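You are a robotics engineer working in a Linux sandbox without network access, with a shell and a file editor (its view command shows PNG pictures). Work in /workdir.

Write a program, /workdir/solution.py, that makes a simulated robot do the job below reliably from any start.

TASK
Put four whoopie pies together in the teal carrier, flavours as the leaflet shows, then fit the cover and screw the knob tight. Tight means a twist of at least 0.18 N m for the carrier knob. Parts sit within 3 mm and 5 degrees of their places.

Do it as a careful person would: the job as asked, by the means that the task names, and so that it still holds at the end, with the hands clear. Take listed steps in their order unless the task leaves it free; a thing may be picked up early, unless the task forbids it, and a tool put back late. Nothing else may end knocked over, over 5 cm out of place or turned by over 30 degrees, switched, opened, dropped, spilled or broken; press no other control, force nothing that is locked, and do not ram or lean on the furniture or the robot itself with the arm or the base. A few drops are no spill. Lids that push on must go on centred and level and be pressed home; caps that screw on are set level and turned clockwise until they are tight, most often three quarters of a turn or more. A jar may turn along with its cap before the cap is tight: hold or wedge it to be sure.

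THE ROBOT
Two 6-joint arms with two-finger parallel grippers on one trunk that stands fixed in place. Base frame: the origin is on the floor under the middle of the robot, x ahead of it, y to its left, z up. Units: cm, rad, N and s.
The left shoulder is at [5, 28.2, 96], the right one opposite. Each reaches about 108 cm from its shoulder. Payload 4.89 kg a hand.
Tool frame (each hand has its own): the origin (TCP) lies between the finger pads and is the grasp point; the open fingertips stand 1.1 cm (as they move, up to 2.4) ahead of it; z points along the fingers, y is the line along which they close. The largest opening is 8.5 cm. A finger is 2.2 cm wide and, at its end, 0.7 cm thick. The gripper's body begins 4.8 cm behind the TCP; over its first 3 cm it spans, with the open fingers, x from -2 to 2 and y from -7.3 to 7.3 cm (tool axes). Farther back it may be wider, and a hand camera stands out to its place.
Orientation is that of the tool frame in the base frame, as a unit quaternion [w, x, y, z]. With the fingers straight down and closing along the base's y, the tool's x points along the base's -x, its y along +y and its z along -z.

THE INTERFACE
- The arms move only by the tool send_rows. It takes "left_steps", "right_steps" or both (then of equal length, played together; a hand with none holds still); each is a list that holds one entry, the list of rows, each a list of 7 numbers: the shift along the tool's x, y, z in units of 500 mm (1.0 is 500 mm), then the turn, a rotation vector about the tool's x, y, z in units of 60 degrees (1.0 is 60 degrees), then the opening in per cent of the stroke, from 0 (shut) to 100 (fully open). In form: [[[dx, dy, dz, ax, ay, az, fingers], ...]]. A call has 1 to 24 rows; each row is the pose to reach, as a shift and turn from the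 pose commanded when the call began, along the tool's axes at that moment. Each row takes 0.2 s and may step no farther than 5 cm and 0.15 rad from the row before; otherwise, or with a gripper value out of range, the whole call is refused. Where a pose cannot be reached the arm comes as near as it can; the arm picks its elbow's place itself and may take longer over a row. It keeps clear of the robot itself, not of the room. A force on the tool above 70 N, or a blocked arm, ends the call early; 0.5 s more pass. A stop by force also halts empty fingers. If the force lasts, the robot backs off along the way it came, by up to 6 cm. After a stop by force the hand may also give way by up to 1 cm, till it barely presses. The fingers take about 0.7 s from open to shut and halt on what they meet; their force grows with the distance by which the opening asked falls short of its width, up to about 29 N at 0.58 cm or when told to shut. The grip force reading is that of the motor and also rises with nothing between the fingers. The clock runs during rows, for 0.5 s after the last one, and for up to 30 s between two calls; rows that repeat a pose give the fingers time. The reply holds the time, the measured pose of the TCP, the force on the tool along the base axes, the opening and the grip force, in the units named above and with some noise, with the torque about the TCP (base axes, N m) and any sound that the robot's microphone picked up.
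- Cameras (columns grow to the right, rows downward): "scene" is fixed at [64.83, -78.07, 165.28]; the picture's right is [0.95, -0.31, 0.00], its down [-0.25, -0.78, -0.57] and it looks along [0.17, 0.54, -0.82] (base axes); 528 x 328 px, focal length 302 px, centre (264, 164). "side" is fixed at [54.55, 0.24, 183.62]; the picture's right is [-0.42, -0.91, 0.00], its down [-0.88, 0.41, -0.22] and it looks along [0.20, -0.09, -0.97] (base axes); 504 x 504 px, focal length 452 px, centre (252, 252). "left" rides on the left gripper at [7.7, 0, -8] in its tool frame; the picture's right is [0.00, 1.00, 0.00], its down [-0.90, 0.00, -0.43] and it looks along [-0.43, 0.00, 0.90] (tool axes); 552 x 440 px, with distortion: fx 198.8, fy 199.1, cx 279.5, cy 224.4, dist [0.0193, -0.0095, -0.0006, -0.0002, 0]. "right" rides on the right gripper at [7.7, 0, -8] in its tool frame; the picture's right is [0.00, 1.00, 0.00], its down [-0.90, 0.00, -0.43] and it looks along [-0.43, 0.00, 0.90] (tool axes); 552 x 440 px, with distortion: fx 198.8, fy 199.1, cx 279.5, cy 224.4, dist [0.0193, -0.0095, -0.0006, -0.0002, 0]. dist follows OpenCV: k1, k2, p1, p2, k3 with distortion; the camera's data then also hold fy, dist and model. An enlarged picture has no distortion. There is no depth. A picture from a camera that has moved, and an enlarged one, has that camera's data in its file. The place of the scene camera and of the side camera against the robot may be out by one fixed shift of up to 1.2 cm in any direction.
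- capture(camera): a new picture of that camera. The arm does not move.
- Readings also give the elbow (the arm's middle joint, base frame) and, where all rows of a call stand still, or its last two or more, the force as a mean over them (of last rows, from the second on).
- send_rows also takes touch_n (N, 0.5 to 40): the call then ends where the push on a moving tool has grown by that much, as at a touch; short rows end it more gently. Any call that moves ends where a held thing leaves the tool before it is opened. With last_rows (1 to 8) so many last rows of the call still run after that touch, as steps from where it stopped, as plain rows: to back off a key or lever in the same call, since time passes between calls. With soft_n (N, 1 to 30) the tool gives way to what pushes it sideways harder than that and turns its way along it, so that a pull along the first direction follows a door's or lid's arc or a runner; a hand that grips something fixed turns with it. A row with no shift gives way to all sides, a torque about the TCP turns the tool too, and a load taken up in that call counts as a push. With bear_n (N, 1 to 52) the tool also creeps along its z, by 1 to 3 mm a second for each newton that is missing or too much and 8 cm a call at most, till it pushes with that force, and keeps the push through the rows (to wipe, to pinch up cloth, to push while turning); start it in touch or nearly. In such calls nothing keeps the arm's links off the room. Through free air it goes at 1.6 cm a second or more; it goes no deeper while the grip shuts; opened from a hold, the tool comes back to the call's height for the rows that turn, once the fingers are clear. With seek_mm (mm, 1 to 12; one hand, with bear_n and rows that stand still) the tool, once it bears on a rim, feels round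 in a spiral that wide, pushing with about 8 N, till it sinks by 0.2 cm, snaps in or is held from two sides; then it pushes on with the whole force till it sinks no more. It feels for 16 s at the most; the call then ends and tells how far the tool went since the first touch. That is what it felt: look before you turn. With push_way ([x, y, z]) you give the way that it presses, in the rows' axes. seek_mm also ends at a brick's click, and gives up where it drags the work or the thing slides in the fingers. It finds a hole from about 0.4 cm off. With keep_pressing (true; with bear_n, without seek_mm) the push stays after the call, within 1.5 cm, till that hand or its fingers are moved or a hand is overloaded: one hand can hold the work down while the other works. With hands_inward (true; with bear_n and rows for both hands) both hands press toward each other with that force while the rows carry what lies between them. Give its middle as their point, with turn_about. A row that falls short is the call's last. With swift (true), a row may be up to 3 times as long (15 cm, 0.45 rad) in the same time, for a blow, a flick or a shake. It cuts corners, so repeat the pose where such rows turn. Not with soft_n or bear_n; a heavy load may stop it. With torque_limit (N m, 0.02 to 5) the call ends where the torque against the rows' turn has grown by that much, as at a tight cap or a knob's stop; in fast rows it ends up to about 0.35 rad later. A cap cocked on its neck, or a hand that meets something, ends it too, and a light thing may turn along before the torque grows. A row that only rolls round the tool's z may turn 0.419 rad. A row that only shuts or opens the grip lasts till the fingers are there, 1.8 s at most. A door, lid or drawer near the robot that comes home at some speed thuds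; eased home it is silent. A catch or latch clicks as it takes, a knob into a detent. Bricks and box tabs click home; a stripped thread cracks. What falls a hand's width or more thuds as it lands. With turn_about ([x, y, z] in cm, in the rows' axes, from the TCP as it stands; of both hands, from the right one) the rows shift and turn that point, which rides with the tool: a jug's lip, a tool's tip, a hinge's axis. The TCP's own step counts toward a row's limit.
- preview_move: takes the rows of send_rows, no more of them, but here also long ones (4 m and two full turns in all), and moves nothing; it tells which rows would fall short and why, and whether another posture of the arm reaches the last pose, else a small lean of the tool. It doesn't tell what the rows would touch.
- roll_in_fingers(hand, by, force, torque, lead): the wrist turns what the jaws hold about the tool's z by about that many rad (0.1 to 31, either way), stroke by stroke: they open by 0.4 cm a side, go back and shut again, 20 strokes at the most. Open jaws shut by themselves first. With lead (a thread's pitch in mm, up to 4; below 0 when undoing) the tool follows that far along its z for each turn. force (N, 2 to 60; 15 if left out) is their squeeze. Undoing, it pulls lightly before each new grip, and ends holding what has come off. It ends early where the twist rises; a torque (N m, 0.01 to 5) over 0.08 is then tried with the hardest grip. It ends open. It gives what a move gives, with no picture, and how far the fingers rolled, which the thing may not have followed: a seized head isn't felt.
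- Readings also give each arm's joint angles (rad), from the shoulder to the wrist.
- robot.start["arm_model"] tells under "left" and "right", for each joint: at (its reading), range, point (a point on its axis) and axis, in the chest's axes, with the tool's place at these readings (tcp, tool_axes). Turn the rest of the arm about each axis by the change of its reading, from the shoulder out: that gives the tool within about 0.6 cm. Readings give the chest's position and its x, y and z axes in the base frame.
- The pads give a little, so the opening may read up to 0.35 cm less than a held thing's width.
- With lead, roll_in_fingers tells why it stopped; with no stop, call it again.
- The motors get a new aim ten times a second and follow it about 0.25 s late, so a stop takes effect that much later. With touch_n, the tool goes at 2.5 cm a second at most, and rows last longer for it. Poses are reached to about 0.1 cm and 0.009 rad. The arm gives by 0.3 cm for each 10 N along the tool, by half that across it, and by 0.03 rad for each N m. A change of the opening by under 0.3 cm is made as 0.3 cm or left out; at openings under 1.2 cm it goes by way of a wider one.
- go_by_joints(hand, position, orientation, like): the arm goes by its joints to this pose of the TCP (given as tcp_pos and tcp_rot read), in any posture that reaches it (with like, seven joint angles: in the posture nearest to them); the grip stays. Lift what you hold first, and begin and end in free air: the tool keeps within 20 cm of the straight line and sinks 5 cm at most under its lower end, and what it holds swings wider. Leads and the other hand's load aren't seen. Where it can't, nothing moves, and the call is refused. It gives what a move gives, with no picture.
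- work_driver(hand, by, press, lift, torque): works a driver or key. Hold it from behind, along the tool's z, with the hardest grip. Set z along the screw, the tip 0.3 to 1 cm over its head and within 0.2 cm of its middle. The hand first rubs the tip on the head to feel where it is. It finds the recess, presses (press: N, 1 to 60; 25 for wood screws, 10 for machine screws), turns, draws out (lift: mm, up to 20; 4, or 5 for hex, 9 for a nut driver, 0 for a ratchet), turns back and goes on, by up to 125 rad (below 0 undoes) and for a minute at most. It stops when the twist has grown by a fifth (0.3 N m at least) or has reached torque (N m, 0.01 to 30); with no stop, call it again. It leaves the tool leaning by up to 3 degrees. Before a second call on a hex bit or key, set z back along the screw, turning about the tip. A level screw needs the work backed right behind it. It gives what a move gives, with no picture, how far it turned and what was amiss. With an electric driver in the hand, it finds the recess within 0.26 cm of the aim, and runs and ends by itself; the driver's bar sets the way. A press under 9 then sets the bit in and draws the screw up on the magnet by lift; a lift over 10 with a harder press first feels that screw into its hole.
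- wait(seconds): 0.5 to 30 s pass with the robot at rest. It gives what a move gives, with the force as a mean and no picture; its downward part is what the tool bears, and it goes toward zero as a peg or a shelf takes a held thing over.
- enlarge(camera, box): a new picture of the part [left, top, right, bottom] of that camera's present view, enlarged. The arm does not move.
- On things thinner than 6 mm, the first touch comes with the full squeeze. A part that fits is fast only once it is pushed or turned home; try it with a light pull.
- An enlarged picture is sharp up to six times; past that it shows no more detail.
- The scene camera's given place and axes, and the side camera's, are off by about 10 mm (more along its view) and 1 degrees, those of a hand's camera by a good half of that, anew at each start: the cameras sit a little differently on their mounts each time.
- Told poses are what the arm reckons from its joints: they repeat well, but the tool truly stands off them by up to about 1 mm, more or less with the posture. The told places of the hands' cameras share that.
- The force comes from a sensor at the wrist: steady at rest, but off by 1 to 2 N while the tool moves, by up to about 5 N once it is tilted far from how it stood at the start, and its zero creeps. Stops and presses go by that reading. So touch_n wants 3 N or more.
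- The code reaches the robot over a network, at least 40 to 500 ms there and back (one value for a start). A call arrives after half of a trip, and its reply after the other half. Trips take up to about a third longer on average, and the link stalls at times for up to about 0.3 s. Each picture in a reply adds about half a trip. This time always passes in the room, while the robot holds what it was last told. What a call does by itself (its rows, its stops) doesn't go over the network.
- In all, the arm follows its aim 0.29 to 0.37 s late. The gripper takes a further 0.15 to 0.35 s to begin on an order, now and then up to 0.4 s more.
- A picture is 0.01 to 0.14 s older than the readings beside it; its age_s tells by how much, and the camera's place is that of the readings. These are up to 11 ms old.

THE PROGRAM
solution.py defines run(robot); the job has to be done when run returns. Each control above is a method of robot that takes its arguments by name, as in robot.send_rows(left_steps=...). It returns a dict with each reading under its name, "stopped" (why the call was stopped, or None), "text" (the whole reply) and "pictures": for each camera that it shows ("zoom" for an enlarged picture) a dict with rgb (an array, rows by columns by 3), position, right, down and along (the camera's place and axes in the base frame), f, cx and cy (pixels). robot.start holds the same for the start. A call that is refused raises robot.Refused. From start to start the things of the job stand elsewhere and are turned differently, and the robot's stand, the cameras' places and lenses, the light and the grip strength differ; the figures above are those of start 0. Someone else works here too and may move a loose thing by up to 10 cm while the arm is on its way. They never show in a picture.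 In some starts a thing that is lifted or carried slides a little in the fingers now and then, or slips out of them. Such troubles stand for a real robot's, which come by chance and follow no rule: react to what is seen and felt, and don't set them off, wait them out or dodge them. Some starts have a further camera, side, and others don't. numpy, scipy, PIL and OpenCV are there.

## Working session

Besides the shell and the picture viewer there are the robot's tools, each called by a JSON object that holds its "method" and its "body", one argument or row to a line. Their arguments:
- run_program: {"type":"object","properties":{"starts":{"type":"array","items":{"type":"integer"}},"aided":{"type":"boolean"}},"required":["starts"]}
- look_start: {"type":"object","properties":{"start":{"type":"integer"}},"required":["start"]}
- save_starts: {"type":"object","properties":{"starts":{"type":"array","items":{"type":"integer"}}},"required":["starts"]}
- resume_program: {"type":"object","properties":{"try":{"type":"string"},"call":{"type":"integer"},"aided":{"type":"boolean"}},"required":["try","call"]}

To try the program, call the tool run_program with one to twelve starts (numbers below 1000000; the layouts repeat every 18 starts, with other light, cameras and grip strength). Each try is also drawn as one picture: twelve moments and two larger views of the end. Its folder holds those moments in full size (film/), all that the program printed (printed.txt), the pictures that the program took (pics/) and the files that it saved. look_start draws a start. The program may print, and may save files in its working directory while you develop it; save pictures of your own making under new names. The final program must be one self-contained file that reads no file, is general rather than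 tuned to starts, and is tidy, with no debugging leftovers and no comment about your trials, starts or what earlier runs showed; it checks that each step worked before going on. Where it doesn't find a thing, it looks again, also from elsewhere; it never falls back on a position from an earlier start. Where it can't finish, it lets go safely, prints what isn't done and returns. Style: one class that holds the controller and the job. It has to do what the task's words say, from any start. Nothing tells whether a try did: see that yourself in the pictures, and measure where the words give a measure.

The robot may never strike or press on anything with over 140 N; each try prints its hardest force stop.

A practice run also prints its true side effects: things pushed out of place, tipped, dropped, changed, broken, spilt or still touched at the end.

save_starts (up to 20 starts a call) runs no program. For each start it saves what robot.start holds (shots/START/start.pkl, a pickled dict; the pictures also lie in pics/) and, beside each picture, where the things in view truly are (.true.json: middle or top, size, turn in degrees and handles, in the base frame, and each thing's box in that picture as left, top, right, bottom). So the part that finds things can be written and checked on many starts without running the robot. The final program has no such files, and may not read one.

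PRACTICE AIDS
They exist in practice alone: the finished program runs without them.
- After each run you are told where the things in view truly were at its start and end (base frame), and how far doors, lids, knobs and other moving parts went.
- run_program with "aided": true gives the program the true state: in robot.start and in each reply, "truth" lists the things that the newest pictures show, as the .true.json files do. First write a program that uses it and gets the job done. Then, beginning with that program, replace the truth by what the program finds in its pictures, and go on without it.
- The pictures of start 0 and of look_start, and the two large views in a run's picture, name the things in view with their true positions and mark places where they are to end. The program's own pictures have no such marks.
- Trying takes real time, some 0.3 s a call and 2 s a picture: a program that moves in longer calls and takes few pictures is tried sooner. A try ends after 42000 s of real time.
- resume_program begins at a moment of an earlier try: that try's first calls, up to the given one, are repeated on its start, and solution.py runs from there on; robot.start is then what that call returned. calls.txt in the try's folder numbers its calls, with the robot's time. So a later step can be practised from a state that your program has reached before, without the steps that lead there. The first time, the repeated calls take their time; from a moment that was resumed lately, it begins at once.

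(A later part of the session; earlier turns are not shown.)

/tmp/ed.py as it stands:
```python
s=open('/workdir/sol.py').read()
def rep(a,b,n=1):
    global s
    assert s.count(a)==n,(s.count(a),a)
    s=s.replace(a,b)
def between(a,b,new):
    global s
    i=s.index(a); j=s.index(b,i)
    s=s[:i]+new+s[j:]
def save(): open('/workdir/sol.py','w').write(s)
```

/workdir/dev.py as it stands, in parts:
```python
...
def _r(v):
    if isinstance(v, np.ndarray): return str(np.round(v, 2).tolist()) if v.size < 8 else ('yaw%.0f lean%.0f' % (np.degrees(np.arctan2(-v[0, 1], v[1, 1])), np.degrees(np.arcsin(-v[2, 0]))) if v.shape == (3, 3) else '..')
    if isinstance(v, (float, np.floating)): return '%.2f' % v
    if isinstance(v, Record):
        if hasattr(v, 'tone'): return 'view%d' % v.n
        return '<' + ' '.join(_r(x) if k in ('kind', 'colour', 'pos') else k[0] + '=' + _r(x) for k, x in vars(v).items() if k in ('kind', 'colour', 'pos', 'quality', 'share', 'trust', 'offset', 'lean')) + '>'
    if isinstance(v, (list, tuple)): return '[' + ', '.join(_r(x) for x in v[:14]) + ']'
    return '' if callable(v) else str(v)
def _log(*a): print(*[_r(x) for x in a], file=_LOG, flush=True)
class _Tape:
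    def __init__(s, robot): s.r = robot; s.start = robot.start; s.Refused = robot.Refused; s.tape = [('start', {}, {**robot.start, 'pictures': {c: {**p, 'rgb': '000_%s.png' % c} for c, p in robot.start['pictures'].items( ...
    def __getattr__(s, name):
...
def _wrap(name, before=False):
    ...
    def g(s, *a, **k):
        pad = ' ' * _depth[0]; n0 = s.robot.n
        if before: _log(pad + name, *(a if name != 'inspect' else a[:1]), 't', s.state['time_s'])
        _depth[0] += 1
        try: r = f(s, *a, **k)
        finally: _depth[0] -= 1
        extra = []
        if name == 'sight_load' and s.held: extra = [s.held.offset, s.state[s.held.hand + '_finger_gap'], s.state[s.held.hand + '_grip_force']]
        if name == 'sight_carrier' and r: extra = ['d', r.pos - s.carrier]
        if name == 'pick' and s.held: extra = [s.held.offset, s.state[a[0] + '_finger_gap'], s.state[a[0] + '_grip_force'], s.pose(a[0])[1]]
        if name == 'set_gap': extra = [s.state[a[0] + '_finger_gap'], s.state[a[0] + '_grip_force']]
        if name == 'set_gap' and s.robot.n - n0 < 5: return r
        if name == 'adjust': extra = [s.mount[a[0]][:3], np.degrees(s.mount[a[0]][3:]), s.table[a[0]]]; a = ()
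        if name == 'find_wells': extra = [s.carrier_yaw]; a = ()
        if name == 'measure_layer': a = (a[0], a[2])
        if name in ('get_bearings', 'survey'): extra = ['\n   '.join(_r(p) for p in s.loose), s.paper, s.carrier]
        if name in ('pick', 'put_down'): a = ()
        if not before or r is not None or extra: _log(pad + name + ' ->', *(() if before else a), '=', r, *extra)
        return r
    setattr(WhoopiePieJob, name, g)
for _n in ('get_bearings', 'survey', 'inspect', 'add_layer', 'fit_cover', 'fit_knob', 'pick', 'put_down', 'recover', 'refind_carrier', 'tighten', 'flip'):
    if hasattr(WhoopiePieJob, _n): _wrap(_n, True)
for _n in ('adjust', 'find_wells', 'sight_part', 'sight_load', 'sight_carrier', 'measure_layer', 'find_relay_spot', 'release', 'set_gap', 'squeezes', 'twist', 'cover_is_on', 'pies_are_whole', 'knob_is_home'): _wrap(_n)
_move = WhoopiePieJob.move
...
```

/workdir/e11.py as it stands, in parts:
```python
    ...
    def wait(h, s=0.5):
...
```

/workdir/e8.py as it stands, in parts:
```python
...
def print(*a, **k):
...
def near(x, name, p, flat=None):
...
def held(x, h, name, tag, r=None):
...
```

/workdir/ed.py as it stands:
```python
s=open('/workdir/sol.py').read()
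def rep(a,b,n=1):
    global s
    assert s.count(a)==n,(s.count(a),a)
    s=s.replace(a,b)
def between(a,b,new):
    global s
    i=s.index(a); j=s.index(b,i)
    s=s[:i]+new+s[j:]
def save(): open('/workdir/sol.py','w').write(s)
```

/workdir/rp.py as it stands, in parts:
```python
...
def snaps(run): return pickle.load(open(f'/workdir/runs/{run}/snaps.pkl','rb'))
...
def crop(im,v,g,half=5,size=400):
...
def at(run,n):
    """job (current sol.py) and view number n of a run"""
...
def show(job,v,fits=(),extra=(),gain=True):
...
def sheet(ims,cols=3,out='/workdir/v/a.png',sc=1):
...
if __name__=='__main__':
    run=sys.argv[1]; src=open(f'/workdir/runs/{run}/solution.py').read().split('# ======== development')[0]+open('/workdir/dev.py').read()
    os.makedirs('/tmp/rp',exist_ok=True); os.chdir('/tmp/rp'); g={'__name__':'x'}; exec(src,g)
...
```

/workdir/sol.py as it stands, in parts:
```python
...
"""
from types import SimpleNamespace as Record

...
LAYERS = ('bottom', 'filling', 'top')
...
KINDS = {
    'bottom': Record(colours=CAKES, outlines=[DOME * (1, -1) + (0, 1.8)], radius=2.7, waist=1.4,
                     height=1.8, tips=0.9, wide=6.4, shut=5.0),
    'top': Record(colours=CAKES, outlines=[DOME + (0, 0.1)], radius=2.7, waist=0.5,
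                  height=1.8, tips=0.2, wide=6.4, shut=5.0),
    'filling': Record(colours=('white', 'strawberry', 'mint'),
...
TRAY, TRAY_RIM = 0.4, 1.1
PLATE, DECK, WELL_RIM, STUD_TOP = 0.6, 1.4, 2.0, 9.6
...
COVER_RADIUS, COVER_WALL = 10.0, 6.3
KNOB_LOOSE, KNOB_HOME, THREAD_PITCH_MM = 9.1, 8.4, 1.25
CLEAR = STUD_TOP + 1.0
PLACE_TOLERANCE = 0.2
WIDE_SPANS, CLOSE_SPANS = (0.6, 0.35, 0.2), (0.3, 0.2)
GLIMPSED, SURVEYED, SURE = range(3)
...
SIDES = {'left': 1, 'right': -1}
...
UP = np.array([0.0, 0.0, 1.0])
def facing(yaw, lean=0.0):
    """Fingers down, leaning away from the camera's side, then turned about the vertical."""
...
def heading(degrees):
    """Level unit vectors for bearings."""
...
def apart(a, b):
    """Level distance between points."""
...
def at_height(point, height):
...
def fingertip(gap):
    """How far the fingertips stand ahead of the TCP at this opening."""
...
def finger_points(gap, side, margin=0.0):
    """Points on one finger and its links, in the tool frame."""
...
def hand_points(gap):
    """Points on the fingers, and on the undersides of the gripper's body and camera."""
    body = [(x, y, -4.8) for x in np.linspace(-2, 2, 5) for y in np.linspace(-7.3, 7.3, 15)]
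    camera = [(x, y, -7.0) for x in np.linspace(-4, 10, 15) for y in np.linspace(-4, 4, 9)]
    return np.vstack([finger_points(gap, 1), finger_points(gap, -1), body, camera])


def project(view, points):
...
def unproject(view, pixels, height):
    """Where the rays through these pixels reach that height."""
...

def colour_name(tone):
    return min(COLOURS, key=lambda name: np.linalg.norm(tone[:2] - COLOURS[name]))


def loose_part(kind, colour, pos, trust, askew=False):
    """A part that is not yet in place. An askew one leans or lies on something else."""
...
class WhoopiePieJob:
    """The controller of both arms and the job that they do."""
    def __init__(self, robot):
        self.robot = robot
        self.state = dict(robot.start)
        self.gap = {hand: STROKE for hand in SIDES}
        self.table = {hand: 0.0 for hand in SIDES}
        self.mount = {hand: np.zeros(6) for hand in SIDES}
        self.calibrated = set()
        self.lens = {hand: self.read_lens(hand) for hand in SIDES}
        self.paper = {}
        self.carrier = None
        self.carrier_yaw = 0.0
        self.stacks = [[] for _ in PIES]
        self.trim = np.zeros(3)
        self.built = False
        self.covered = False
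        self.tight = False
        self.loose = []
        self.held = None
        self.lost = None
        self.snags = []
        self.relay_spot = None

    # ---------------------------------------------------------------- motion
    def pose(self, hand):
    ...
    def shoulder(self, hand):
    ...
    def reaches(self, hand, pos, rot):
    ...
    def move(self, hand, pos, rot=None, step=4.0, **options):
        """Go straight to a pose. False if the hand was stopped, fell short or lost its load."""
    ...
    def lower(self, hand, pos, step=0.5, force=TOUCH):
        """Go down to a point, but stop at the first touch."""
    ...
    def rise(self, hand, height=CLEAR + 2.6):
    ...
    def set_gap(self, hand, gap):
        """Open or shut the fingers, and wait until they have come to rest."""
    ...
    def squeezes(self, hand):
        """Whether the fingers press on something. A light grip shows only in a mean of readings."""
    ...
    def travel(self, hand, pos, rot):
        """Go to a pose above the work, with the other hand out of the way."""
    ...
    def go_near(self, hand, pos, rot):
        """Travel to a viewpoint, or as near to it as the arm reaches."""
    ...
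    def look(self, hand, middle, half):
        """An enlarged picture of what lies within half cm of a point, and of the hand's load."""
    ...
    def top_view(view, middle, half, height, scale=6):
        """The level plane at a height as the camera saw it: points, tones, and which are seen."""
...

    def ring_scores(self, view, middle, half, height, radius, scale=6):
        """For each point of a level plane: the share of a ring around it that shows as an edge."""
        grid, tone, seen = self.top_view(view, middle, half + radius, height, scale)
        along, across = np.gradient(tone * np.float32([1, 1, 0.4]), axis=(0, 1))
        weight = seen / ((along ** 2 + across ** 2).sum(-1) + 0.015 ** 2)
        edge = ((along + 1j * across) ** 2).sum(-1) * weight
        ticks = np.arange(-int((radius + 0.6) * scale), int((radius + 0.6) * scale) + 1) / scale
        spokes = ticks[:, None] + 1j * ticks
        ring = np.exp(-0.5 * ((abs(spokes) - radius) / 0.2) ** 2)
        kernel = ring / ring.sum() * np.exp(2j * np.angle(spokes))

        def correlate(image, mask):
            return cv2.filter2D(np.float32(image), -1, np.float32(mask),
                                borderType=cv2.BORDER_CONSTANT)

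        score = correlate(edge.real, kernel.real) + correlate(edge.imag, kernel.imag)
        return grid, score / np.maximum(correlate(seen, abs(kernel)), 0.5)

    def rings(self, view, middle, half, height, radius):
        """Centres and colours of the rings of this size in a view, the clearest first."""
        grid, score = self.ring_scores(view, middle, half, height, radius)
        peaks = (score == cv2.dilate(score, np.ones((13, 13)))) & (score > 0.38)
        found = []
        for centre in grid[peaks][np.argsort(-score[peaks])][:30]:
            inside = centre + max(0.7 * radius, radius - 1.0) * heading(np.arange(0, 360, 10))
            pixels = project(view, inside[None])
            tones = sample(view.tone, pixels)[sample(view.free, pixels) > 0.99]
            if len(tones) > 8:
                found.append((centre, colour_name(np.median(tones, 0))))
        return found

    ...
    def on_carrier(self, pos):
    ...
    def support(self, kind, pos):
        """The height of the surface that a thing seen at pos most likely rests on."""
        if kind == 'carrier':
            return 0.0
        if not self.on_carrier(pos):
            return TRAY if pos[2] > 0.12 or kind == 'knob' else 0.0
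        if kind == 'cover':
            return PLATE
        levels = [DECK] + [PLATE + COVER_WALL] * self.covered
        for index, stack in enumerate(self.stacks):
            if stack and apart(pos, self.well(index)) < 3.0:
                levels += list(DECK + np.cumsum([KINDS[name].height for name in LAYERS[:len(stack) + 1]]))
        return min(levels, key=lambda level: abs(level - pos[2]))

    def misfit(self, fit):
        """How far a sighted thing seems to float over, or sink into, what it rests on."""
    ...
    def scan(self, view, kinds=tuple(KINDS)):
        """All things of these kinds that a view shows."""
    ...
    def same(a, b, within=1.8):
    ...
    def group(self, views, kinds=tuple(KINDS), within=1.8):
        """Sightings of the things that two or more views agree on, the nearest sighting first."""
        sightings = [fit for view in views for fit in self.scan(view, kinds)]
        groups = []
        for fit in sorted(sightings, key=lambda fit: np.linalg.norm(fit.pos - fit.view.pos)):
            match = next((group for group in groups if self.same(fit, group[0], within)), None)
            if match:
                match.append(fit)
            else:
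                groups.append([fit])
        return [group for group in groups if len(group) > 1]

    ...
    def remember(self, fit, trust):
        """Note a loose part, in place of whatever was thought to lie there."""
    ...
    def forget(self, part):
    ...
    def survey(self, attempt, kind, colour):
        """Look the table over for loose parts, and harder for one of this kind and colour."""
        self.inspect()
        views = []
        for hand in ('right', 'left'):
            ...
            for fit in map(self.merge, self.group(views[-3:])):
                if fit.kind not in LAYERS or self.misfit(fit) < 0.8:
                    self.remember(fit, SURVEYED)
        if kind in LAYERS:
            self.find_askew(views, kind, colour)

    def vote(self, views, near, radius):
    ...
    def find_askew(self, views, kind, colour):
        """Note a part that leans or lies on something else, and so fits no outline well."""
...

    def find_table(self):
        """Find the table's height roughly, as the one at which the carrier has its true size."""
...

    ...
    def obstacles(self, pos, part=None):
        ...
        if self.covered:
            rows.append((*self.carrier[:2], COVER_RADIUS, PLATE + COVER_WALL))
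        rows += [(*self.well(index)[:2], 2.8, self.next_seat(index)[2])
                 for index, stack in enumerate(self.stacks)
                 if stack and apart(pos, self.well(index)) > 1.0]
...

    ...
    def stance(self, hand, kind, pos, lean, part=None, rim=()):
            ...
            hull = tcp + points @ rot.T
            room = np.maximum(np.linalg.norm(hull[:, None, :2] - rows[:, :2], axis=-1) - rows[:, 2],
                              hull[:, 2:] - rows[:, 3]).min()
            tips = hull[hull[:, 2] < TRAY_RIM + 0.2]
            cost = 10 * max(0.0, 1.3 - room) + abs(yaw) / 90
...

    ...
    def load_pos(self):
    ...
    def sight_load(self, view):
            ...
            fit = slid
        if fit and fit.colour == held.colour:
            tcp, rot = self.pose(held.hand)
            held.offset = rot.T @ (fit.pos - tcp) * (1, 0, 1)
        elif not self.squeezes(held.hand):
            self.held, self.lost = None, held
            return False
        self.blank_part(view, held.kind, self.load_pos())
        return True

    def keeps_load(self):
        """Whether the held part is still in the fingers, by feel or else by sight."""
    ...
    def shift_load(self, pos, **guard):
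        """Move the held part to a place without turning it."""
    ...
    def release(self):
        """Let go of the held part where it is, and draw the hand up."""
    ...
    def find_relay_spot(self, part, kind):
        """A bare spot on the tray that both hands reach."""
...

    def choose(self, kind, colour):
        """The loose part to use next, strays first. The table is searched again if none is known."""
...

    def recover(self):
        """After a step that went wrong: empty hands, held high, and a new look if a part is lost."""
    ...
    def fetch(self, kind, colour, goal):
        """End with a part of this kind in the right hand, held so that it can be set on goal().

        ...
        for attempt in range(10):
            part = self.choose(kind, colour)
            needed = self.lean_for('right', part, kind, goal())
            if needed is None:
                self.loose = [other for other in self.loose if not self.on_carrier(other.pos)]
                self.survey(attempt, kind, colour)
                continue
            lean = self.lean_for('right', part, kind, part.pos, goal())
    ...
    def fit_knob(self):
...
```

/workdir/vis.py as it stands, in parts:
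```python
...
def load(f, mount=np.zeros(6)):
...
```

```bash
cd /workdir && cp sol.py sol_v6.py && cat > q.py <<'E'
exec(open('/workdir/ed.py').read())
rep('''CLEAR = STUD_TOP + 1.0
''','''# The knob's head and stem as profiles about the middle of the head, and how high that middle is
# for each tilt in which the knob can come to rest.
KNOB_SHAPES = [np.array([(1.7, -0.7), (1.7, 0.55), (1.4, 0.85)]), np.array([(1.05, -2.15), (1.05, -0.7)])]
KNOB_RESTS = {0: 2.15, 69: 1.85, 90: 1.7, 180: 0.85}
CLEAR = STUD_TOP + 1.0
''')
rep('''def colour_name(tone):''','''def match(edges, kernel):
    """For each point of an edge map: the share of an outline around it that shows as an edge."""
    def correlate(image, mask):
        return cv2.filter2D(np.float32(image), -1, np.float32(mask), borderType=cv2.BORDER_CONSTANT)

    kernel = kernel / abs(kernel).sum()
    score = correlate(edges.ways.real, kernel.real) + correlate(edges.ways.imag, kernel.imag)
    return score / np.maximum(correlate(edges.seen, abs(kernel)), 0.5)


def knob_outline(view, head, tilt, bearing, height, scale):
    """A kernel for match(): the outline of a tilted knob, as a view shows it on a level plane."""
    axes = Rotation.from_euler('yz', [tilt, bearing], degrees=True).as_matrix()
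    size = int(4.5 * scale)
    hidden = np.zeros((2 * size + 1,) * 2, np.float32)
    kernel = 0.0
    for profile in KNOB_SHAPES[::1 if (view.pos - head) @ axes[:, 2] > 0 else -1]:
        points = np.vstack([radius * heading(np.arange(0, 360, 15)) + up * UP for radius, up in profile])
        flat = unproject(view, project(view, head + points @ axes.T), height) - head
        mask = np.zeros(hidden.shape, np.uint8)
        corners = cv2.convexHull(np.int32(16 * (flat[:, 1::-1] * scale + size)))
        cv2.fillConvexPoly(mask, corners, 255, cv2.LINE_AA, 4)
        along, across = np.gradient(cv2.GaussianBlur(mask / 255.0, (0, 0), 0.8))
        kernel = kernel + (along + 1j * across) ** 2 / (np.hypot(along, across) + 1e-6) * (1 - hidden)
        hidden = mask / 255.0
    return kernel


def colour_name(tone):''')
between('''    def ring_scores(self''','''    def rings(self''','''    def edge_map(self, view, middle, half, height, scale):
        """Which way the edges run on a level plane, as complex numbers that ignore their contrast."""
        grid, tone, seen = self.top_view(view, middle, half, height, scale)
        along, across = np.gradient(tone * np.float32([1, 1, 0.4]), axis=(0, 1))
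        weight = seen / ((along ** 2 + across ** 2).sum(-1) + 0.015 ** 2)
        return Record(grid=grid, seen=seen, ways=((along + 1j * across) ** 2).sum(-1) * weight)

    def ring_scores(self, view, middle, half, height, radius, scale=6):
        """For each point of a level plane: the share of a ring around it that shows as an edge."""
        edges = self.edge_map(view, middle, half + radius, height, scale)
        ticks = np.arange(-int((radius + 0.6) * scale), int((radius + 0.6) * scale) + 1) / scale
        spokes = ticks[:, None] + 1j * ticks
        ring = np.exp(-0.5 * ((abs(spokes) - radius) / 0.2) ** 2)
        return edges.grid, match(edges, ring * np.exp(2j * np.angle(spokes)))

''')
rep('''    def find_table(self):''','''    def fit_knob_pose(self, views, near, levels, step, scale=6):
        """How a knob lies near a point: the pose whose outline most of the views agree on best."""
        maps = [(view, self.edge_map(view, near, 6.5, near[2], scale)) for view in views]
        maps = [(view, edges) for view, edges in maps if edges.seen.mean() > 0.5]
        fits = [Record(score=0.0)]
        for level, tilt in product(levels, KNOB_RESTS) if len(maps) > 1 else []:
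            for bearing in range(0, 360, step if tilt % 180 else 360):
                head = at_height(near, level + KNOB_RESTS[tilt])
                grid = maps[0][1].grid.reshape(-1, 3)
                scores = [match(edges, knob_outline(view, head, tilt, bearing, near[2], scale)).ravel()
                          for view, edges in maps]
                score = np.sort(scores, 0)[-3:].mean(0) * (apart(grid, near) < 2.0)
                fits.append(Record(head=at_height(grid[score.argmax()], head[2]), level=level,
                                   tilt=tilt, bearing=bearing, score=score.max()))
        return max(fits, key=lambda fit: fit.score)

    def find_table(self):''')
rep('''from types import''','''from itertools import product
from types import''')
rep('''            match = next((group for group in groups if self.same(fit, group[0], within)), None)
            if match:
                match.append(fit)''','''            alike = next((group for group in groups if self.same(fit, group[0], within)), None)
            if alike:
                alike.append(fit)''')
save()
E
python q.py; cat > q.py <<'E'
from rp import *
import sol,time
run='030_start68'
S=snaps(run)
ov=[n for n in S if n>115 and S[n][3]=='overview']
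for k in range(0,len(ov),6):
    views=[at(run,n)[1] for n in ov[k:k+6]]; job=at(run,ov[k])[0]
    for v in views: v.half=38.
    t=time.time(); c=[]
    for v in views:
        for centre,col in job.rings(v,v.middle,v.half,2.1,1.7):
            if col=='white' and all(sol.apart(centre,o)>1.5 for o in c): c.append(centre)
    fits=[job.fit_knob_pose(views,p,[0.4],20) for p in c]
    fits.sort(key=lambda f:-f.score)
    print(ov[k],len(c),round(time.time()-t,1),[(np.round(f.head,1).tolist(),f.tilt,f.bearing,round(float(f.score),2)) for f in fits[:5] if f.score])
E
python q.py
```

```text
117 15 4.8 [([101.8, -7.3, 2.6], 0, 0, 0.56), ([101.8, -7.4, 2.6], 0, 0, 0.55), ([83.7, 23.4, 2.2], 69, 260, 0.52), ([83.8, 23.6, 2.2], 69, 260, 0.45), ([99.8, -15.5, 2.1], 90, 140, 0.43)]
124 17 5.1 [([83.6, 23.4, 2.2], 69, 260, 0.53), ([102.0, -7.4, 2.6], 0, 0, 0.52), ([83.8, 23.5, 2.2], 69, 260, 0.48), ([99.8, -15.5, 2.1], 90, 140, 0.43), ([83.0, -9.4, 2.2], 69, 200, 0.31)]
131 11 3.6 [([83.6, 23.5, 2.2], 69, 260, 0.57), ([71.9, -10.2, 2.6], 0, 0, 0.37), ([73.9, -8.4, 2.2], 69, 160, 0.37), ([48.7, 3.6, 2.1], 90, 0, 0.23), ([46.1, -11.4, 2.2], 69, 100, 0.12)]
138 23 8.2 [([83.4, 23.7, 2.2], 69, 240, 0.55), ([98.4, -20.5, 2.2], 69, 240, 0.5), ([100.8, -35.0, 2.2], 69, 240, 0.45), ([83.6, 24.0, 2.6], 0, 0, 0.42), ([100.6, -35.0, 2.2], 69, 100, 0.41)]
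```

```bash
cd /workdir && cat > q.py <<'E'
exec(open('/workdir/ed.py').read())
between('''# The knob's head and stem''','''CLEAR = STUD_TOP''','''# The knob's head and stem as profiles about the middle of the head, and the tilts it can rest in.
KNOB_SHAPES = [np.array([(1.7, -0.7), (1.7, 0.55), (1.4, 0.85)]),
               np.array([(1.05, -2.15), (1.05, -0.7)])]
KNOB_TILTS = (0, 69, 90, 180)
''')
rep('''    """Points on the fingers, and on the undersides of the gripper's body and camera."""''','''    """Points on the fingers, on the undersides of the gripper's body and camera, and on the wrist."""''')
rep('''    return np.vstack([finger_points(gap, 1), finger_points(gap, -1), body, camera])
''','''    wrist = [5.0 * heading(turn) - back * UP for turn in range(0, 360, 30) for back in (12, 15, 18)]
    return np.vstack([finger_points(gap, 1), finger_points(gap, -1), body, camera, wrist])


def clearance(points, obstacles):
    """The least distance from these points to upright cylinders (x, y, radius, top height)."""
    beside = np.linalg.norm(points[:, None, :2] - obstacles[:, :2], axis=-1) - obstacles[:, 2]
    return np.maximum(beside, points[:, 2:] - obstacles[:, 3]).min()


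def head_height(tilt):
    """How high the middle of the knob's head is over the surface that it touches at this tilt."""
    angle = np.radians(tilt)
    return (np.vstack(KNOB_SHAPES) @ (abs(np.sin(angle)), -np.cos(angle))).max()
''')
rep('''            room = np.maximum(np.linalg.norm(hull[:, None, :2] - rows[:, :2], axis=-1) - rows[:, 2],
                              hull[:, 2:] - rows[:, 3]).min()
''','''            room = clearance(hull, rows)
''')
rep('''            rows.append((*self.carrier[:2], COVER_RADIUS, PLATE + COVER_WALL))
''','''            rows.append((*self.carrier[:2], COVER_RADIUS, PLATE + COVER_WALL))
            rows.append((*self.carrier[:2], KINDS['cover'].radius, PLATE + KINDS['cover'].height))
''')
between('''    def fit_knob_pose(self''','''    def find_table(self):''','''    def fit_knob_pose(self, views, near, levels, step, scale=6):
        """The way of lying near a point in which the knob's outline suits three views best."""
        maps = [(view, self.edge_map(view, near, 6.5, near[2], scale)) for view in views]
        maps = [(view, edges) for view, edges in maps if edges.seen.mean() > 0.5]
        fits = [Record(score=0.0)]
        for level, tilt in product(levels, KNOB_TILTS) if len(maps) > 1 else []:
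            grid = maps[0][1].grid.reshape(-1, 3)
            head = at_height(near, level + head_height(tilt))
            for bearing in range(0, 360, step if tilt % 180 else 360):
                scores = [match(edges, knob_outline(view, head, tilt, bearing, near[2], scale)).ravel()
                          for view, edges in maps]
                score = np.sort(scores, 0)[-3:].mean(0) * (apart(grid, near) < 2.0)
                fits.append(Record(head=at_height(grid[score.argmax()], head[2]), level=level,
                                   tilt=tilt, bearing=bearing, score=score.max()))
        return max(fits, key=lambda fit: fit.score)

    def find_fallen_knob(self, views):
        """Note the knob if it has fallen over. The likeliest spots are looked at from close by."""
        spots, radius = [], KINDS['knob'].radius
        for level, view in product([TRAY] + [PLATE + COVER_WALL] * self.covered, views):
            for centre, colour in self.rings(view, view.middle, view.half, level + radius, radius):
                if (colour == 'white' and self.on_carrier(centre) == (level > TRAY)
                        and all(apart(centre, spot) > 1.5 for spot in spots)):
                    spots.append(centre)
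        guesses = [self.fit_knob_pose(views, spot, [spot[2] - radius], 20) for spot in spots]
        guesses = [guess for guess in guesses if guess.score > 0.3 and any(
            self.reaches(hand, guess.head + 2.0 * UP, facing(0, 20)) for hand in SIDES)]
        for guess in sorted(guesses, key=lambda guess: -guess.score)[:3]:
            hand = min(SIDES, key=lambda hand: apart(guess.head, self.shoulder(hand)))
            close = []
            for rot in (facing(-60, 15), facing(60, 15), facing(0)):
                self.go_near(hand, guess.head - 12.0 * rot[:, 2], rot)
                close.append(self.look(hand, guess.head, 8.0))
            levels = [guess.level] if guess.level > TRAY else [TRAY, 0.0]
            lie = self.fit_knob_pose(close, guess.head, levels, 10)
            if lie.score > 0.5:
                self.loose.append(loose_part('knob', 'white', at_height(lie.head, lie.level), SURE, True))
                self.loose[-1].lie = lie
                return

    def find_table(self):''')
rep('''                if fit.kind not in LAYERS or self.misfit(fit) < 0.8:
                    self.remember(fit, SURVEYED)
        if kind in LAYERS:
            self.find_askew(views, kind, colour)
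''','''                if fit.kind == 'cover' or self.misfit(fit) < 0.8:
                    self.remember(fit, SURVEYED)
        if kind in LAYERS:
            self.find_askew(views, kind, colour)
        elif kind == 'knob' and not any(part.kind == kind for part in self.loose):
            self.find_fallen_knob(views)
''')
rep('''            return TRAY if pos[2] > 0.12 or kind == 'knob' else 0.0''','''            return TRAY if pos[2] > (0.25 if kind == 'knob' else 0.12) else 0.0''')
rep('''        if fit and fit.colour == held.colour:
            tcp, rot = self.pose(held.hand)
            held.offset = rot.T @ (fit.pos - tcp) * (1, 0, 1)
        elif not self.squeezes(held.hand):
            self.held, self.lost = None, held
            return False
''','''        seen = fit and fit.colour == held.colour
        if not (seen and held.kind in LAYERS or self.squeezes(held.hand)):
            self.held, self.lost = None, held
            return False
        if seen:
            tcp, rot = self.pose(held.hand)
            held.offset = rot.T @ (fit.pos - tcp) * (1, 0, 1)
''')
rep('''    def choose(self, kind, colour):''','''    def head_grips(self, hand, head, level, yaws, part):
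        """Yaw, lean and TCP of each pose in which a hand has room to hold the knob's head at head."""
        points, obstacles = hand_points(KINDS['knob'].wide), self.obstacles(head, part)
        grips = []
        for yaw, lean in product(yaws, range(-45, 36, 5)):
            rot = facing(yaw, lean)
            tcp = head - (fingertip(2 * KINDS['knob'].radius) - 0.7) * rot[:, 2]
            tcp[2] += max(0.0, level + 0.3 - (tcp + points @ rot.T)[:, 2].min())
            if (clearance(tcp + points @ rot.T, obstacles) > 0.2
                    and all(self.reaches(hand, tcp + up * UP, rot) for up in (0.0, CLEAR))):
                grips.append(Record(hand=hand, yaw=yaw, lean=lean, rot=rot, tcp=tcp))
        return grips

    def plan_righting(self, part, spot):
        """A grip across a fallen knob's head, a pose over a free spot, and the tilt that is left."""
        lie, plans = part.lie, []
        yaws = [yaw for yaw in range(-100, 101, 10) if lie.tilt % 180 == 0 or (yaw - lie.bearing) % 180 == 0]
        for hand in SIDES:
            grips = self.head_grips(hand, lie.head, lie.level, yaws, part)
            ends = self.head_grips(hand, spot + head_height(0) * UP, TRAY, (-90, -60, 0, 60, 90), part)
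            for grip, end in product(grips, ends):
                toward_camera = 1 if (grip.yaw - lie.bearing) % 360 else -1
                tilt = abs((toward_camera * lie.tilt + end.lean - grip.lean + 180) % 360 - 180)
                # Left lying across the arm, the knob is easy to turn further in a second go.
                cost = tilt + (abs(grip.lean) + abs(end.lean) + abs(grip.yaw) - abs(end.yaw)) / 20
                plans.append((cost, grip, end, tilt))
        return min(plans, key=lambda plan: plan[0])[1:] if plans else None

    def right_knob(self, part):
        """Turn a fallen knob as far upright as the hand can lean, and set it on the tray."""
        spot = self.find_relay_spot(part, 'knob')
        plan = None if spot is None else self.plan_righting(part, spot)
        self.forget(part)
        if plan is None:
            return
        grip, end, tilt = plan
        hand, high = grip.hand, max(CLEAR + 4.0, grip.tcp[2] + 5.0)
        self.gap[hand] = KINDS['knob'].wide + 0.6
        if self.travel(hand, at_height(grip.tcp, high), grip.rot):
            self.lower(hand, grip.tcp, step=0.4)
        tcp, rot = self.pose(hand)
        if np.linalg.norm(tcp - grip.tcp) > 0.7:
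            return
        self.set_gap(hand, KINDS['knob'].shut)
        offset = rot.T @ (part.lie.head - tcp) * (1, 0, 1) - head_height(tilt) * end.rot.T @ UP
        self.held = Record(hand=hand, kind='knob', colour='white', lean=0, source=spot, offset=offset)
        above = at_height(spot - end.rot @ offset, high)
        if (self.rise(hand, high) and self.keeps_load() and self.move(hand, above, facing(0))
                and self.move(hand, above, end.rot) and self.shift_load(spot + 0.8 * UP, step=0.5)):
            self.shift_load(spot - 0.4 * UP, step=0.15)
        if self.held and np.linalg.norm(self.load_pos() - spot) < 1.5:
            self.release()

    def choose(self, kind, colour):''')
rep('''            part = self.choose(kind, colour)
            needed =''','''            part = self.choose(kind, colour)
            if kind == 'knob' and part.askew:
                self.right_knob(part)
                self.recover()
                continue
            needed =''')
save()
E
python q.py
python - <<'E'
s=open('/workdir/dev.py').read()
s=s.replace("'tighten', 'flip')","'tighten', 'right_knob', 'find_fallen_knob')")
s=s.replace("'knob_is_home'): _wrap(_n)","'knob_is_home', 'plan_righting'): _wrap(_n)\n_fkp = WhoopiePieJob.fit_knob_pose\ndef _fkp2(s, views, near, levels, step):\n    r = _fkp(s, views, near, levels, step)\n    if step < 20 or r.score > .4: _log('    knob_pose', step, views[-1], r)\n    return r\nWhoopiePieJob.fit_knob_pose = _fkp2")
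s=s.replace("'trust', 'offset', 'lean'))","'trust', 'offset', 'lean', 'yaw', 'head', 'tilt', 'bearing', 'score', 'level', 'hand'))")
s=s.replace("if name != 'inspect' else a[:1])","if name not in ('inspect', 'find_fallen_knob') else a[:name == 'inspect'])")
open('/workdir/dev.py','w').write(s)
E
cat > q.py <<'E'
from rp import *
import sol,time,glob
zs=[]
for run in sorted(os.path.basename(p) for p in glob.glob('runs/029*')+glob.glob('runs/030*')):
    S=snaps(run)
    for n,(snap,a,c,who) in S.items():
        if who=='sight_part' and snap['covered']:
            job,v=at(run,n)
            zs+=[(a[2],f.pos[2]) for f in job.scan(v,('knob',)) if sol.apart(f.pos,a[1])<1.5]
zs=np.array(zs)
for h in (13,5): print(h,np.round(np.percentile(zs[zs[:,0]==h,1],[0,5,50,95,100]),2))
job,v=at('030_start68',122)
for b in range(0,360,30):
  for tilt in (69,90,180)[:3 if b==0 else 2]:
    p=sol.loose_part('knob','white',np.array([83.7,23.4,.4]),2,True); p.lie=sol.Record(head=np.array([83.7,23.4,.4+sol.head_height(tilt)]),level=.4,tilt=tilt,bearing=b)
    t=time.time(); g,e,t_=job.plan_righting(p,job.relay_spot)
    print(b,tilt,g.hand,g.yaw,g.lean,np.round(g.tcp[2],1),'->',e.yaw,e.lean,t_,round(time.time()-t,1))
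E
python q.py
```

```text
Traceback (most recent call last):
  File "/workdir/q.py", line 2, in <module>
    import sol,time,glob
  File "/workdir/sol.py", line 683
    def find_table(self):    def find_table(self):
                             ^^^
SyntaxError: invalid syntax
```

```bash
cd /workdir && sed -i 's/^    def find_table(self):    def find_table(self):/    def find_table(self):/' sol.py && python q.py
```

```text
13 [0.52 0.59 0.65 1.5  1.55]
5 [0.43 0.44 0.5  0.58 0.62]
0 69 left 0 -20 3.8 -> -90 35 14 0.1
0 90 left 0 -20 3.6 -> -90 35 35 0.1
0 180 left 0 35 3.1 -> -90 -45 100 0.3
30 69 left 30 -25 3.7 -> -90 35 9 0.1
30 90 left 30 -25 3.6 -> -90 35 30 0.1Traceback (most recent call last):
  File "/workdir/q.py", line 16, in <module>
    t=time.time(); g,e,t_=job.plan_righting(p,job.relay_spot)
                   ^^^^^^
TypeError: cannot unpack non-iterable NoneType object
```

```bash
cd /workdir && cat > q.py <<'E'
from rp import *
import sol,time,glob
job,v=at('030_start68',122)
print(job.snags, job.loose)
p=sol.loose_part('knob','white',np.array([83.7,23.4,.4]),2,True)
for yaw in (0,30,60,90,-60):
    print(yaw,[g.lean for g in job.head_grips('left',np.array([83.7,23.4,2.24]),.4,[yaw],p)])
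E
python q.py
```

```text
[(np.float64(86.14001205138804), np.float64(28.690166175178806), 0.1, np.float64(3.4000000000000004)), (np.float64(86.14001205138804), np.float64(23.090166175178805), 0.1, np.float64(3.4000000000000004))] []
0 [-20, -15, -10, -5, 0, 5, 10, 15, 20, 25, 30, 35]
30 [-25, -20, -15, -10, -5, 0, 5, 10, 15, 20, 25, 30, 35]
60 []
90 [0]
-60 [-25, -20, -15, -10, -5, 0, 5, 10, 15, 20, 25, 30, 35]
```

```bash
cd /workdir && sed -n '/^def run(robot)/,$p' runs/028_start46/solution.py | tail -32 | cut -c1-220; sed -n '468,478p' runs/030_start68/calls.txt | cut -c1-120
```

```text
def run(robot):
    WhoopiePieJob(robot).run()

def run(robot):
    job = WhoopiePieJob.__new__(WhoopiePieJob)
    job.robot = robot; job.state = dict(robot.start); job.gap = {'left': 4.8, 'right': 2.8}; job.table = {'left': 74.0, 'right': 74.0}; job.held = None
    out = open('exp.txt', 'w'); rng = np.random.default_rng(1)
    def truth():
        L = robot.capture(camera='right').get('truth') or []
        T = {t['name']: t for t in L}; c = np.array(T['pie carrier']['centre'])
        return c, ' '.join('%s%s' % (k[-5:], T[k]['yaw']) for k in ('pie carrier', 'carrier cover', 'carrier knob') if k in T), [round(float(apart(t['centre'], c)), 2) for t in L if 'cap' in t['name'] and t['centre'][2] 
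    job.state.update(robot.roll_in_fingers(hand='right', by=31.0, force=25.0, torque=TWIST / 2, lead=THREAD_PITCH_MM))
    job.set_gap('right', 4.8)
    base = job.pose('right')[0]
    c, *rest = truth(); print('first', c, *rest, file=out, flush=True); c0 = c
    for k in range(36):
        torque = (0.16, 0.06)[k % 2]
        job.move('right', base + c - c0 + np.r_[rng.normal(0, 0.04, 2), rng.uniform(-.2, .1)], facing(-30))
        job.set_gap('right', 0.0)
        job.send('right', np.outer([*range(1, 11), 10, 10], [0, 0, 0, 0, 0, -rng.uniform(0.08, 0.14)]), bear_n=12.0)
        job.set_gap('right', 4.8)
        c, *before = truth(); t0 = job.state['time_s']
        job.state.update(robot.roll_in_fingers(hand='right', by=6.0, force=25.0, torque=torque, lead=THREAD_PITCH_MM))
        r = job.state['fingers rolled'], job.state['strokes'], round(job.state['time_s'] - t0), (job.state['stopped'] or '')[:40]
        c, *rest = truth()
        print(k, torque, before[0], '->', *rest, c, r, file=out, flush=True)
        job.set_gap('right', 4.8)
468 939.4 s wait
469 941.2 s send_rows
470 941.6 s enlarge
471 942.2 s enlarge
472 943.9 s wait
473 945.3 s wait
474 946.7 s wait
475 948.0 s wait
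476 950.2 s send_rows
477 953.1 s send_rows
478 956.1 s send_rows
```

```bash
cd /workdir && cat > q.py <<'E'
exec(open('/workdir/ed.py').read())
rep('''        spot = self.find_relay_spot(part, 'knob')
''','''        self.snags = []
        spot = self.find_relay_spot(part, 'knob')
''')
save()
import pickle,base64
snap=pickle.load(open('/workdir/runs/030_start68/snaps.pkl','rb'))[116][0]
open('/workdir/exp_knob.py','w').write('''
import base64 as _b64
_SNAP = %r
_MAXPICS = 900
def _knob(robot):
    for cam in ('scene', 'side', 'left', 'right'):
        try: L = robot.capture(camera=cam).get('truth') or []
        except Exception: continue
        for t in L:
            if t['name'] == 'carrier knob': return _log('KNOB', t['centre'], 'tilt', t['tilt'], 'yaw', t['yaw'])
    _log('KNOB not in view')
_rk = WhoopiePieJob.right_knob
def _rk2(s, part):
    _rk(s, part); _knob(s.robot.r)
WhoopiePieJob.right_knob = _rk2
def run(robot):
    tape = _Tape(robot); job = WhoopiePieJob.__new__(WhoopiePieJob)
    vars(job).update(_pk.loads(_b64.b64decode(_SNAP))); job.robot = tape; job.state.update(robot.start); job.lost = None
    rng = np.random.default_rng(SEED); goal = lambda: job.carrier + KNOB_LOOSE * UP
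    try:
        for k, place in enumerate(PLACES):
            job.fetch('knob', 'white', goal)
            rot = facing(rng.uniform(-40, 40), rng.uniform(-15, 25))
            job.rise('right', 16.0); job.move('right', np.array(place) + 4 * UP, rot)
            job.held = None; job.set_gap('right', 6.0); job.state.update(tape.wait(seconds=3.0))
            _log('DROP', k, place); _knob(robot); job.recover()
        job.fit_knob(); print('done')
    except BaseException: _log(_tb.format_exc()); print('CRASH', _tb.format_exc()[-300:])
    _log('END t', job.state['time_s'], 'calls', tape.n, 'pics', tape.pics)
    _pk.dump(_SNAPS, open('snaps.pkl', 'wb')); _pk.dump(tape.tape, open('tape.pkl', 'wb'))
'''%base64.b64encode(pickle.dumps(snap)).decode())
E
python q.py; sed -i "s/for c, p in robot.start\['pictures'\].items()}})\]/for c, p in (robot.start.get('pictures') or {}).items()}})]/" dev.py
cat sol.py dev.py exp_knob.py > solution.py; cat >> solution.py <<'E'
SEED = 1
PLACES = [(72, 14, 12), (76, 10, 12), (70, 8, 6), (73, 1, 12), (74, -10, 12), (77.2, -14.4, 12), (72, 12, 12), (64, -3, 8)]
E
python -c "import ast;ast.parse(open('solution.py').read())"
```

```text
(no output)
```

{"method": "resume_program", "body": {
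  "try": "030_start68",
  "call": 476,
  "aided": true
}}

```text
start 68: the program ran to its end; ended at 1372 s after 186 calls; force stops 0; side effects: none; picture: runs/031_start68/film.png
truly, at the start (base frame, cm): pie carrier middle [77.2, -14.5, 78.8], turned -87.0 degrees; chocolate cake cap middle [74.6, 10.5, 75.3], turned 169.0 degrees; marshmallow filling middle [82.1, -31.6, 75.0], turned -89.0 degrees; chocolate cake cap middle [76.1, 18.9, 75.3], turned -101.0 degrees; red velvet cake cap middle [66.1, 12.1, 75.3], turned -151.0 degrees; marshmallow filling middle [65.5, -39.9, 75.0], turned -89.0 degrees; red velvet cake cap middle [84.6, 17.3, 75.3], turned -31.0 degrees; chocolate cake cap middle [77.7, 27.4, 75.3], turned -111.0 degrees; mint filling middle [65.3, -31.9, 75.0], turned -89.0 degrees; chocolate cake cap middle [69.3, 29.0, 75.3], turned 39.0 degrees; vanilla cake cap middle [67.7, 20.5, 75.3], turned -71.0 degrees; strawberry filling middle [73.6, -31.8, 75.0], turned -89.0 degrees; vanilla cake cap middle [83.0, 8.9, 75.3], turned 109.0 degrees; carrier cover middle [79.3, -48.0, 78.3], turned -89.0 degrees; carrier knob middle [86.2, 25.8, 75.9], turned -101.0 degrees; cake tray middle [76.1, 18.9, 74.5], turned -101.0 degrees
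truly, at the end (base frame, cm): pie carrier middle [77.2, -14.5, 78.8], turned -87.0 degrees; chocolate cake cap middle [81.6, -18.6, 76.3], turned 168.0 degrees; marshmallow filling middle [72.8, -10.4, 77.8], turned -134.0 degrees; chocolate cake cap middle [81.6, -18.6, 79.4], turned -145.0 degrees; red velvet cake cap middle [73.1, -18.9, 76.3], turned -151.0 degrees; marshmallow filling middle [73.2, -18.8, 77.8], turned -90.0 degrees; red velvet cake cap middle [73.1, -18.9, 79.4], turned -19.0 degrees; chocolate cake cap middle [72.7, -10.4, 76.3], turned -108.0 degrees; mint filling middle [81.5, -18.6, 77.8], turned -85.0 degrees; chocolate cake cap middle [72.8, -10.3, 79.4], turned 11.0 degrees; vanilla cake cap middle [81.3, -10.0, 76.3], turned -71.0 degrees; strawberry filling middle [81.4, -10.0, 77.8], turned -54.0 degrees; vanilla cake cap middle [81.4, -10.1, 79.4], turned 118.0 degrees; carrier cover middle [77.3, -14.5, 78.5], turned -89.0 degrees; carrier knob middle [70.8, 31.3, 76.1], turned -64.0 degrees; leaflet middle [106.1, -21.8, 87.3], turned -91.0 degrees
CRASH run
    job.fetch('knob', 'white', goal)
    ~~~~~~~~~^^^^^^^^^^^^^^^^^^^^^^^
  File "solution.py", line 1236, in fetch
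    part = self.choose(kind, colour)
  File "solution.py", line 1219, in choose
    raise RuntimeError(f'no {colour} {kind} can be found')
RuntimeError: no white knob can be found
```

```bash
cd /workdir && python lg.py 031_start68 | grep -v "inspect\|^ *<" | cut -c1-260 | head -70
```

```text
survey 0 knob white t 950.20
 find_fallen_knob t 978.80
    knob_pose 20 v7 <h=[101.87,-7.33,2.55] l=0.40 G b=0 s=0.54>
    knob_pose 20 v7 <h=[83.7,23.34,2.24] l=0.40 t=69 b=260 s=0.52>
    knob_pose 20 v7 <h=[83.8,23.53,2.24] l=0.40 t=69 b=260 s=0.49>
    knob_pose 20 v7 <h=[101.96,-7.34,2.55] l=0.40 G b=0 s=0.55>
    knob_pose 20 v7 <h=[99.77,-15.56,2.1] l=0.40 t=90 b=140 s=0.44>
    knob_pose 10 v10 <h=[83.54,23.51,2.24] l=0.40 t=69 b=250 s=0.55>
survey -> = None <knob white [83.54,23.51,0.4] S> {'R': np.float32(0.08605327),'L': np.float32(0.14087743)} [77.18,-14.45]
R_knob <knob white [83.54,23.51,0.4] S> t 999.20
 find_relay_spot -> <knob white [83.54,23.51,0.4] S> knob = [66.33,12.42,0.4]
 plan_Ring -> <knob white [83.54,23.51,0.4] S> [66.33,12.42,0.4] = [<h=L y=70 l=25>,<h=L y=-90 l=-45>,1]
      ! call 35 t 1039.20 stopped in row 8 (L hand): the force on the tool changed by as much as was asked; the c  [66.35,11.24,77.63] gap 3.33 14.50 F [3.20,-0.40,1.90] T [-0.13,0.26,0.35]
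      ~ move L [66.33,11.31,3.32] None False calls 1 off [0.02,-0.07,0.35] yaw-90 lean-45 lower | rel <knob white [66.34,12.35,0.35] S>
KNOB [66.40,12.20,75.90] tilt 0 yaw 169
recover t 1044.90
survey 0 knob white t 1044.90
survey -> = None <knob white [66.23,12.31,0.4] U> {'R': np.float32(0.08605327),'L': np.float32(0.14087743)} [77.21,-14.45]
pick R <knob white [66.23,12.31,0.4] U> knob 0 t 1074.80 | sp R <knob white [66.39,12.26,0.4] S> knob 13 = v19 | sp R <knob white [66.46,12.26,0.4] S> knob 5 = v20 | => True [-0.01,-0.0,3.94] 3.33 15.90 yaw-0 lean-0
      ! call 70 t 1113.50  thud [72,14.05,90.13] gap 6.04 0 F [-0.40,0.10,1] T [-0.01,0.03,-0.03]
DROP 0 [72,14,12]
KNOB [70.80,31.30,76.10] tilt 90 yaw -64
recover t 1118.80
survey 0 knob white t 1118.80
 find_fallen_knob t 1145.30
    knob_pose 20 v27 <h=[101.95,-7.44,2.55] l=0.40 G b=0 s=0.54>
    knob_pose 20 v27 <h=[98.28,-20.67,2.24] l=0.40 t=69 b=220 s=0.41>
    knob_pose 20 v27 <h=[98.45,-17.0,2.24] l=0.40 t=69 b=120 s=0.54>
    knob_pose 20 v27 <h=[101.76,-7.24,2.55] l=0.40 G b=0 s=0.54>
    knob_pose 10 v30 <h=[98.45,-17.17,2.24] l=0.40 t=69 b=110 s=0.28>
    knob_pose 10 v33 <h=[98.28,-20.34,1.25] l=0.40 U80 b=0 s=0.39>
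    knob_pose 10 v36 <h=[98.33,-20.21,1.25] l=0.40 U80 b=0 s=0.38>
survey -> = None  {'R': np.float32(0.08605327),'L': np.float32(0.14087743)} [77.22,-14.44]
survey 1 knob white t 1197
 find_fallen_knob t 1225.90
    knob_pose 20 v43 <h=[70.64,31.4,2.55] l=0.40 G b=0 s=0.41>
    knob_pose 20 v43 <h=[70.37,-14.53,9.05] l=6.90 G b=0 s=0.62>
    knob_pose 10 v46 <h=[70.7,-14.53,8.74] l=6.90 t=69 b=280 s=0.25>
    knob_pose 10 v49 <h=[71.31,31.73,2.1] l=0.40 t=90 b=30 s=0.36>
    knob_pose 10 v52 <h=[79.67,-11.36,8.6] l=6.90 t=90 b=100 s=0.26>
survey -> = None  {'R': np.float32(0.08605327),'L': np.float32(0.14087743)} [77.22,-14.4]
survey 2 knob white t 1287.40
 find_fallen_knob t 1317.90
    knob_pose 20 v59 <h=[101.97,-25.36,2.1] l=0.40 t=90 b=100 s=0.41>
    knob_pose 20 v59 <h=[100.47,-35.19,2.24] l=0.40 t=69 b=100 s=0.41>
    knob_pose 20 v59 <h=[98.47,-20.52,2.24] l=0.40 t=69 b=240 s=0.51>
    knob_pose 20 v59 <h=[105.3,-28.02,2.24] l=0.40 t=69 b=180 s=0.40>
    knob_pose 20 v59 <h=[105.27,-35.54,2.1] l=0.40 t=90 b=240 s=0.52>
    knob_pose 20 v59 <h=[100.27,-35.04,2.24] l=0.40 t=69 b=100 s=0.44>
    knob_pose 20 v59 <h=[105.77,-38.88,2.24] l=0.40 t=69 b=120 s=0.44>
    knob_pose 10 v62 <h=[98.3,-20.36,1.25] l=0.40 U80 b=0 s=0.38>
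    knob_pose 10 v65 <h=[99.27,-35.71,2.55] l=0.40 G b=0 s=0.34>
    knob_pose 10 v68 <h=[99.3,-35.69,2.55] l=0.40 G b=0 s=0.33>
survey -> = None  {'R': np.float32(0.08605327),'L': np.float32(0.14087743)} [77.18,-14.43]
Traceback (most recent call last):
  File "solution.py",line 1588,in run
    job.fetch('knob','white',goal)
    ~~~~~~~~~^^^^^^^^^^^^^^^^^^^^^^^
  File "solution.py",line 1236,in fetch
    part = self.choose(kind,colour)
  File "solution.py",line 1219,in choose
    raise RuntimeError(f'no {colour} {kind} can be found')
RuntimeError: no white knob can be found

END t 1371.40 calls 184 pics 68
```

```bash
cd /workdir && cat > q.py <<'E'
from rp import *
import sol
run='031_start68'
ims=[]
for n,g in [(8,[83.6,23.5,2.2]),(9,[83.6,23.5,2.2]),(10,[83.6,23.5,2.2]),(25,0),(26,0),(27,0),(47,0),(48,0),(49,0),(41,0),(42,0),(43,0)]:
    job,v=at(run,n); g=np.array(g or [71.3,31.6,2.1]); ims.append(crop(show(job,v),v,g,5,300))
sheet(ims,6,sc=.75)
a=cv2.imread('v/a.png')
ims=[]
for n,g in [(8,[83.6,23.5,2.2]),(9,[83.6,23.5,2.2]),(10,[83.6,23.5,2.2]),(47,0),(48,0),(49,0)]:
    job,v=at(run,n); g=np.array(g or [71.3,31.6,2.1]); e=job.edge_map(v,g,4.5,2.1,6)
    h=(np.angle(e.ways)%(2*np.pi))/(2*np.pi)*180
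    im=cv2.cvtColor(np.uint8(np.dstack([h,h*0+255,np.clip(abs(e.ways),0,1)*255])),cv2.COLOR_HSV2BGR)
    ims.append(cv2.resize(im,(225,225),interpolation=cv2.INTER_NEAREST))
cv2.imwrite('v/a.png',np.vstack([a,np.hstack(ims)]))
E
python q.py
```

```text
(no output)
```

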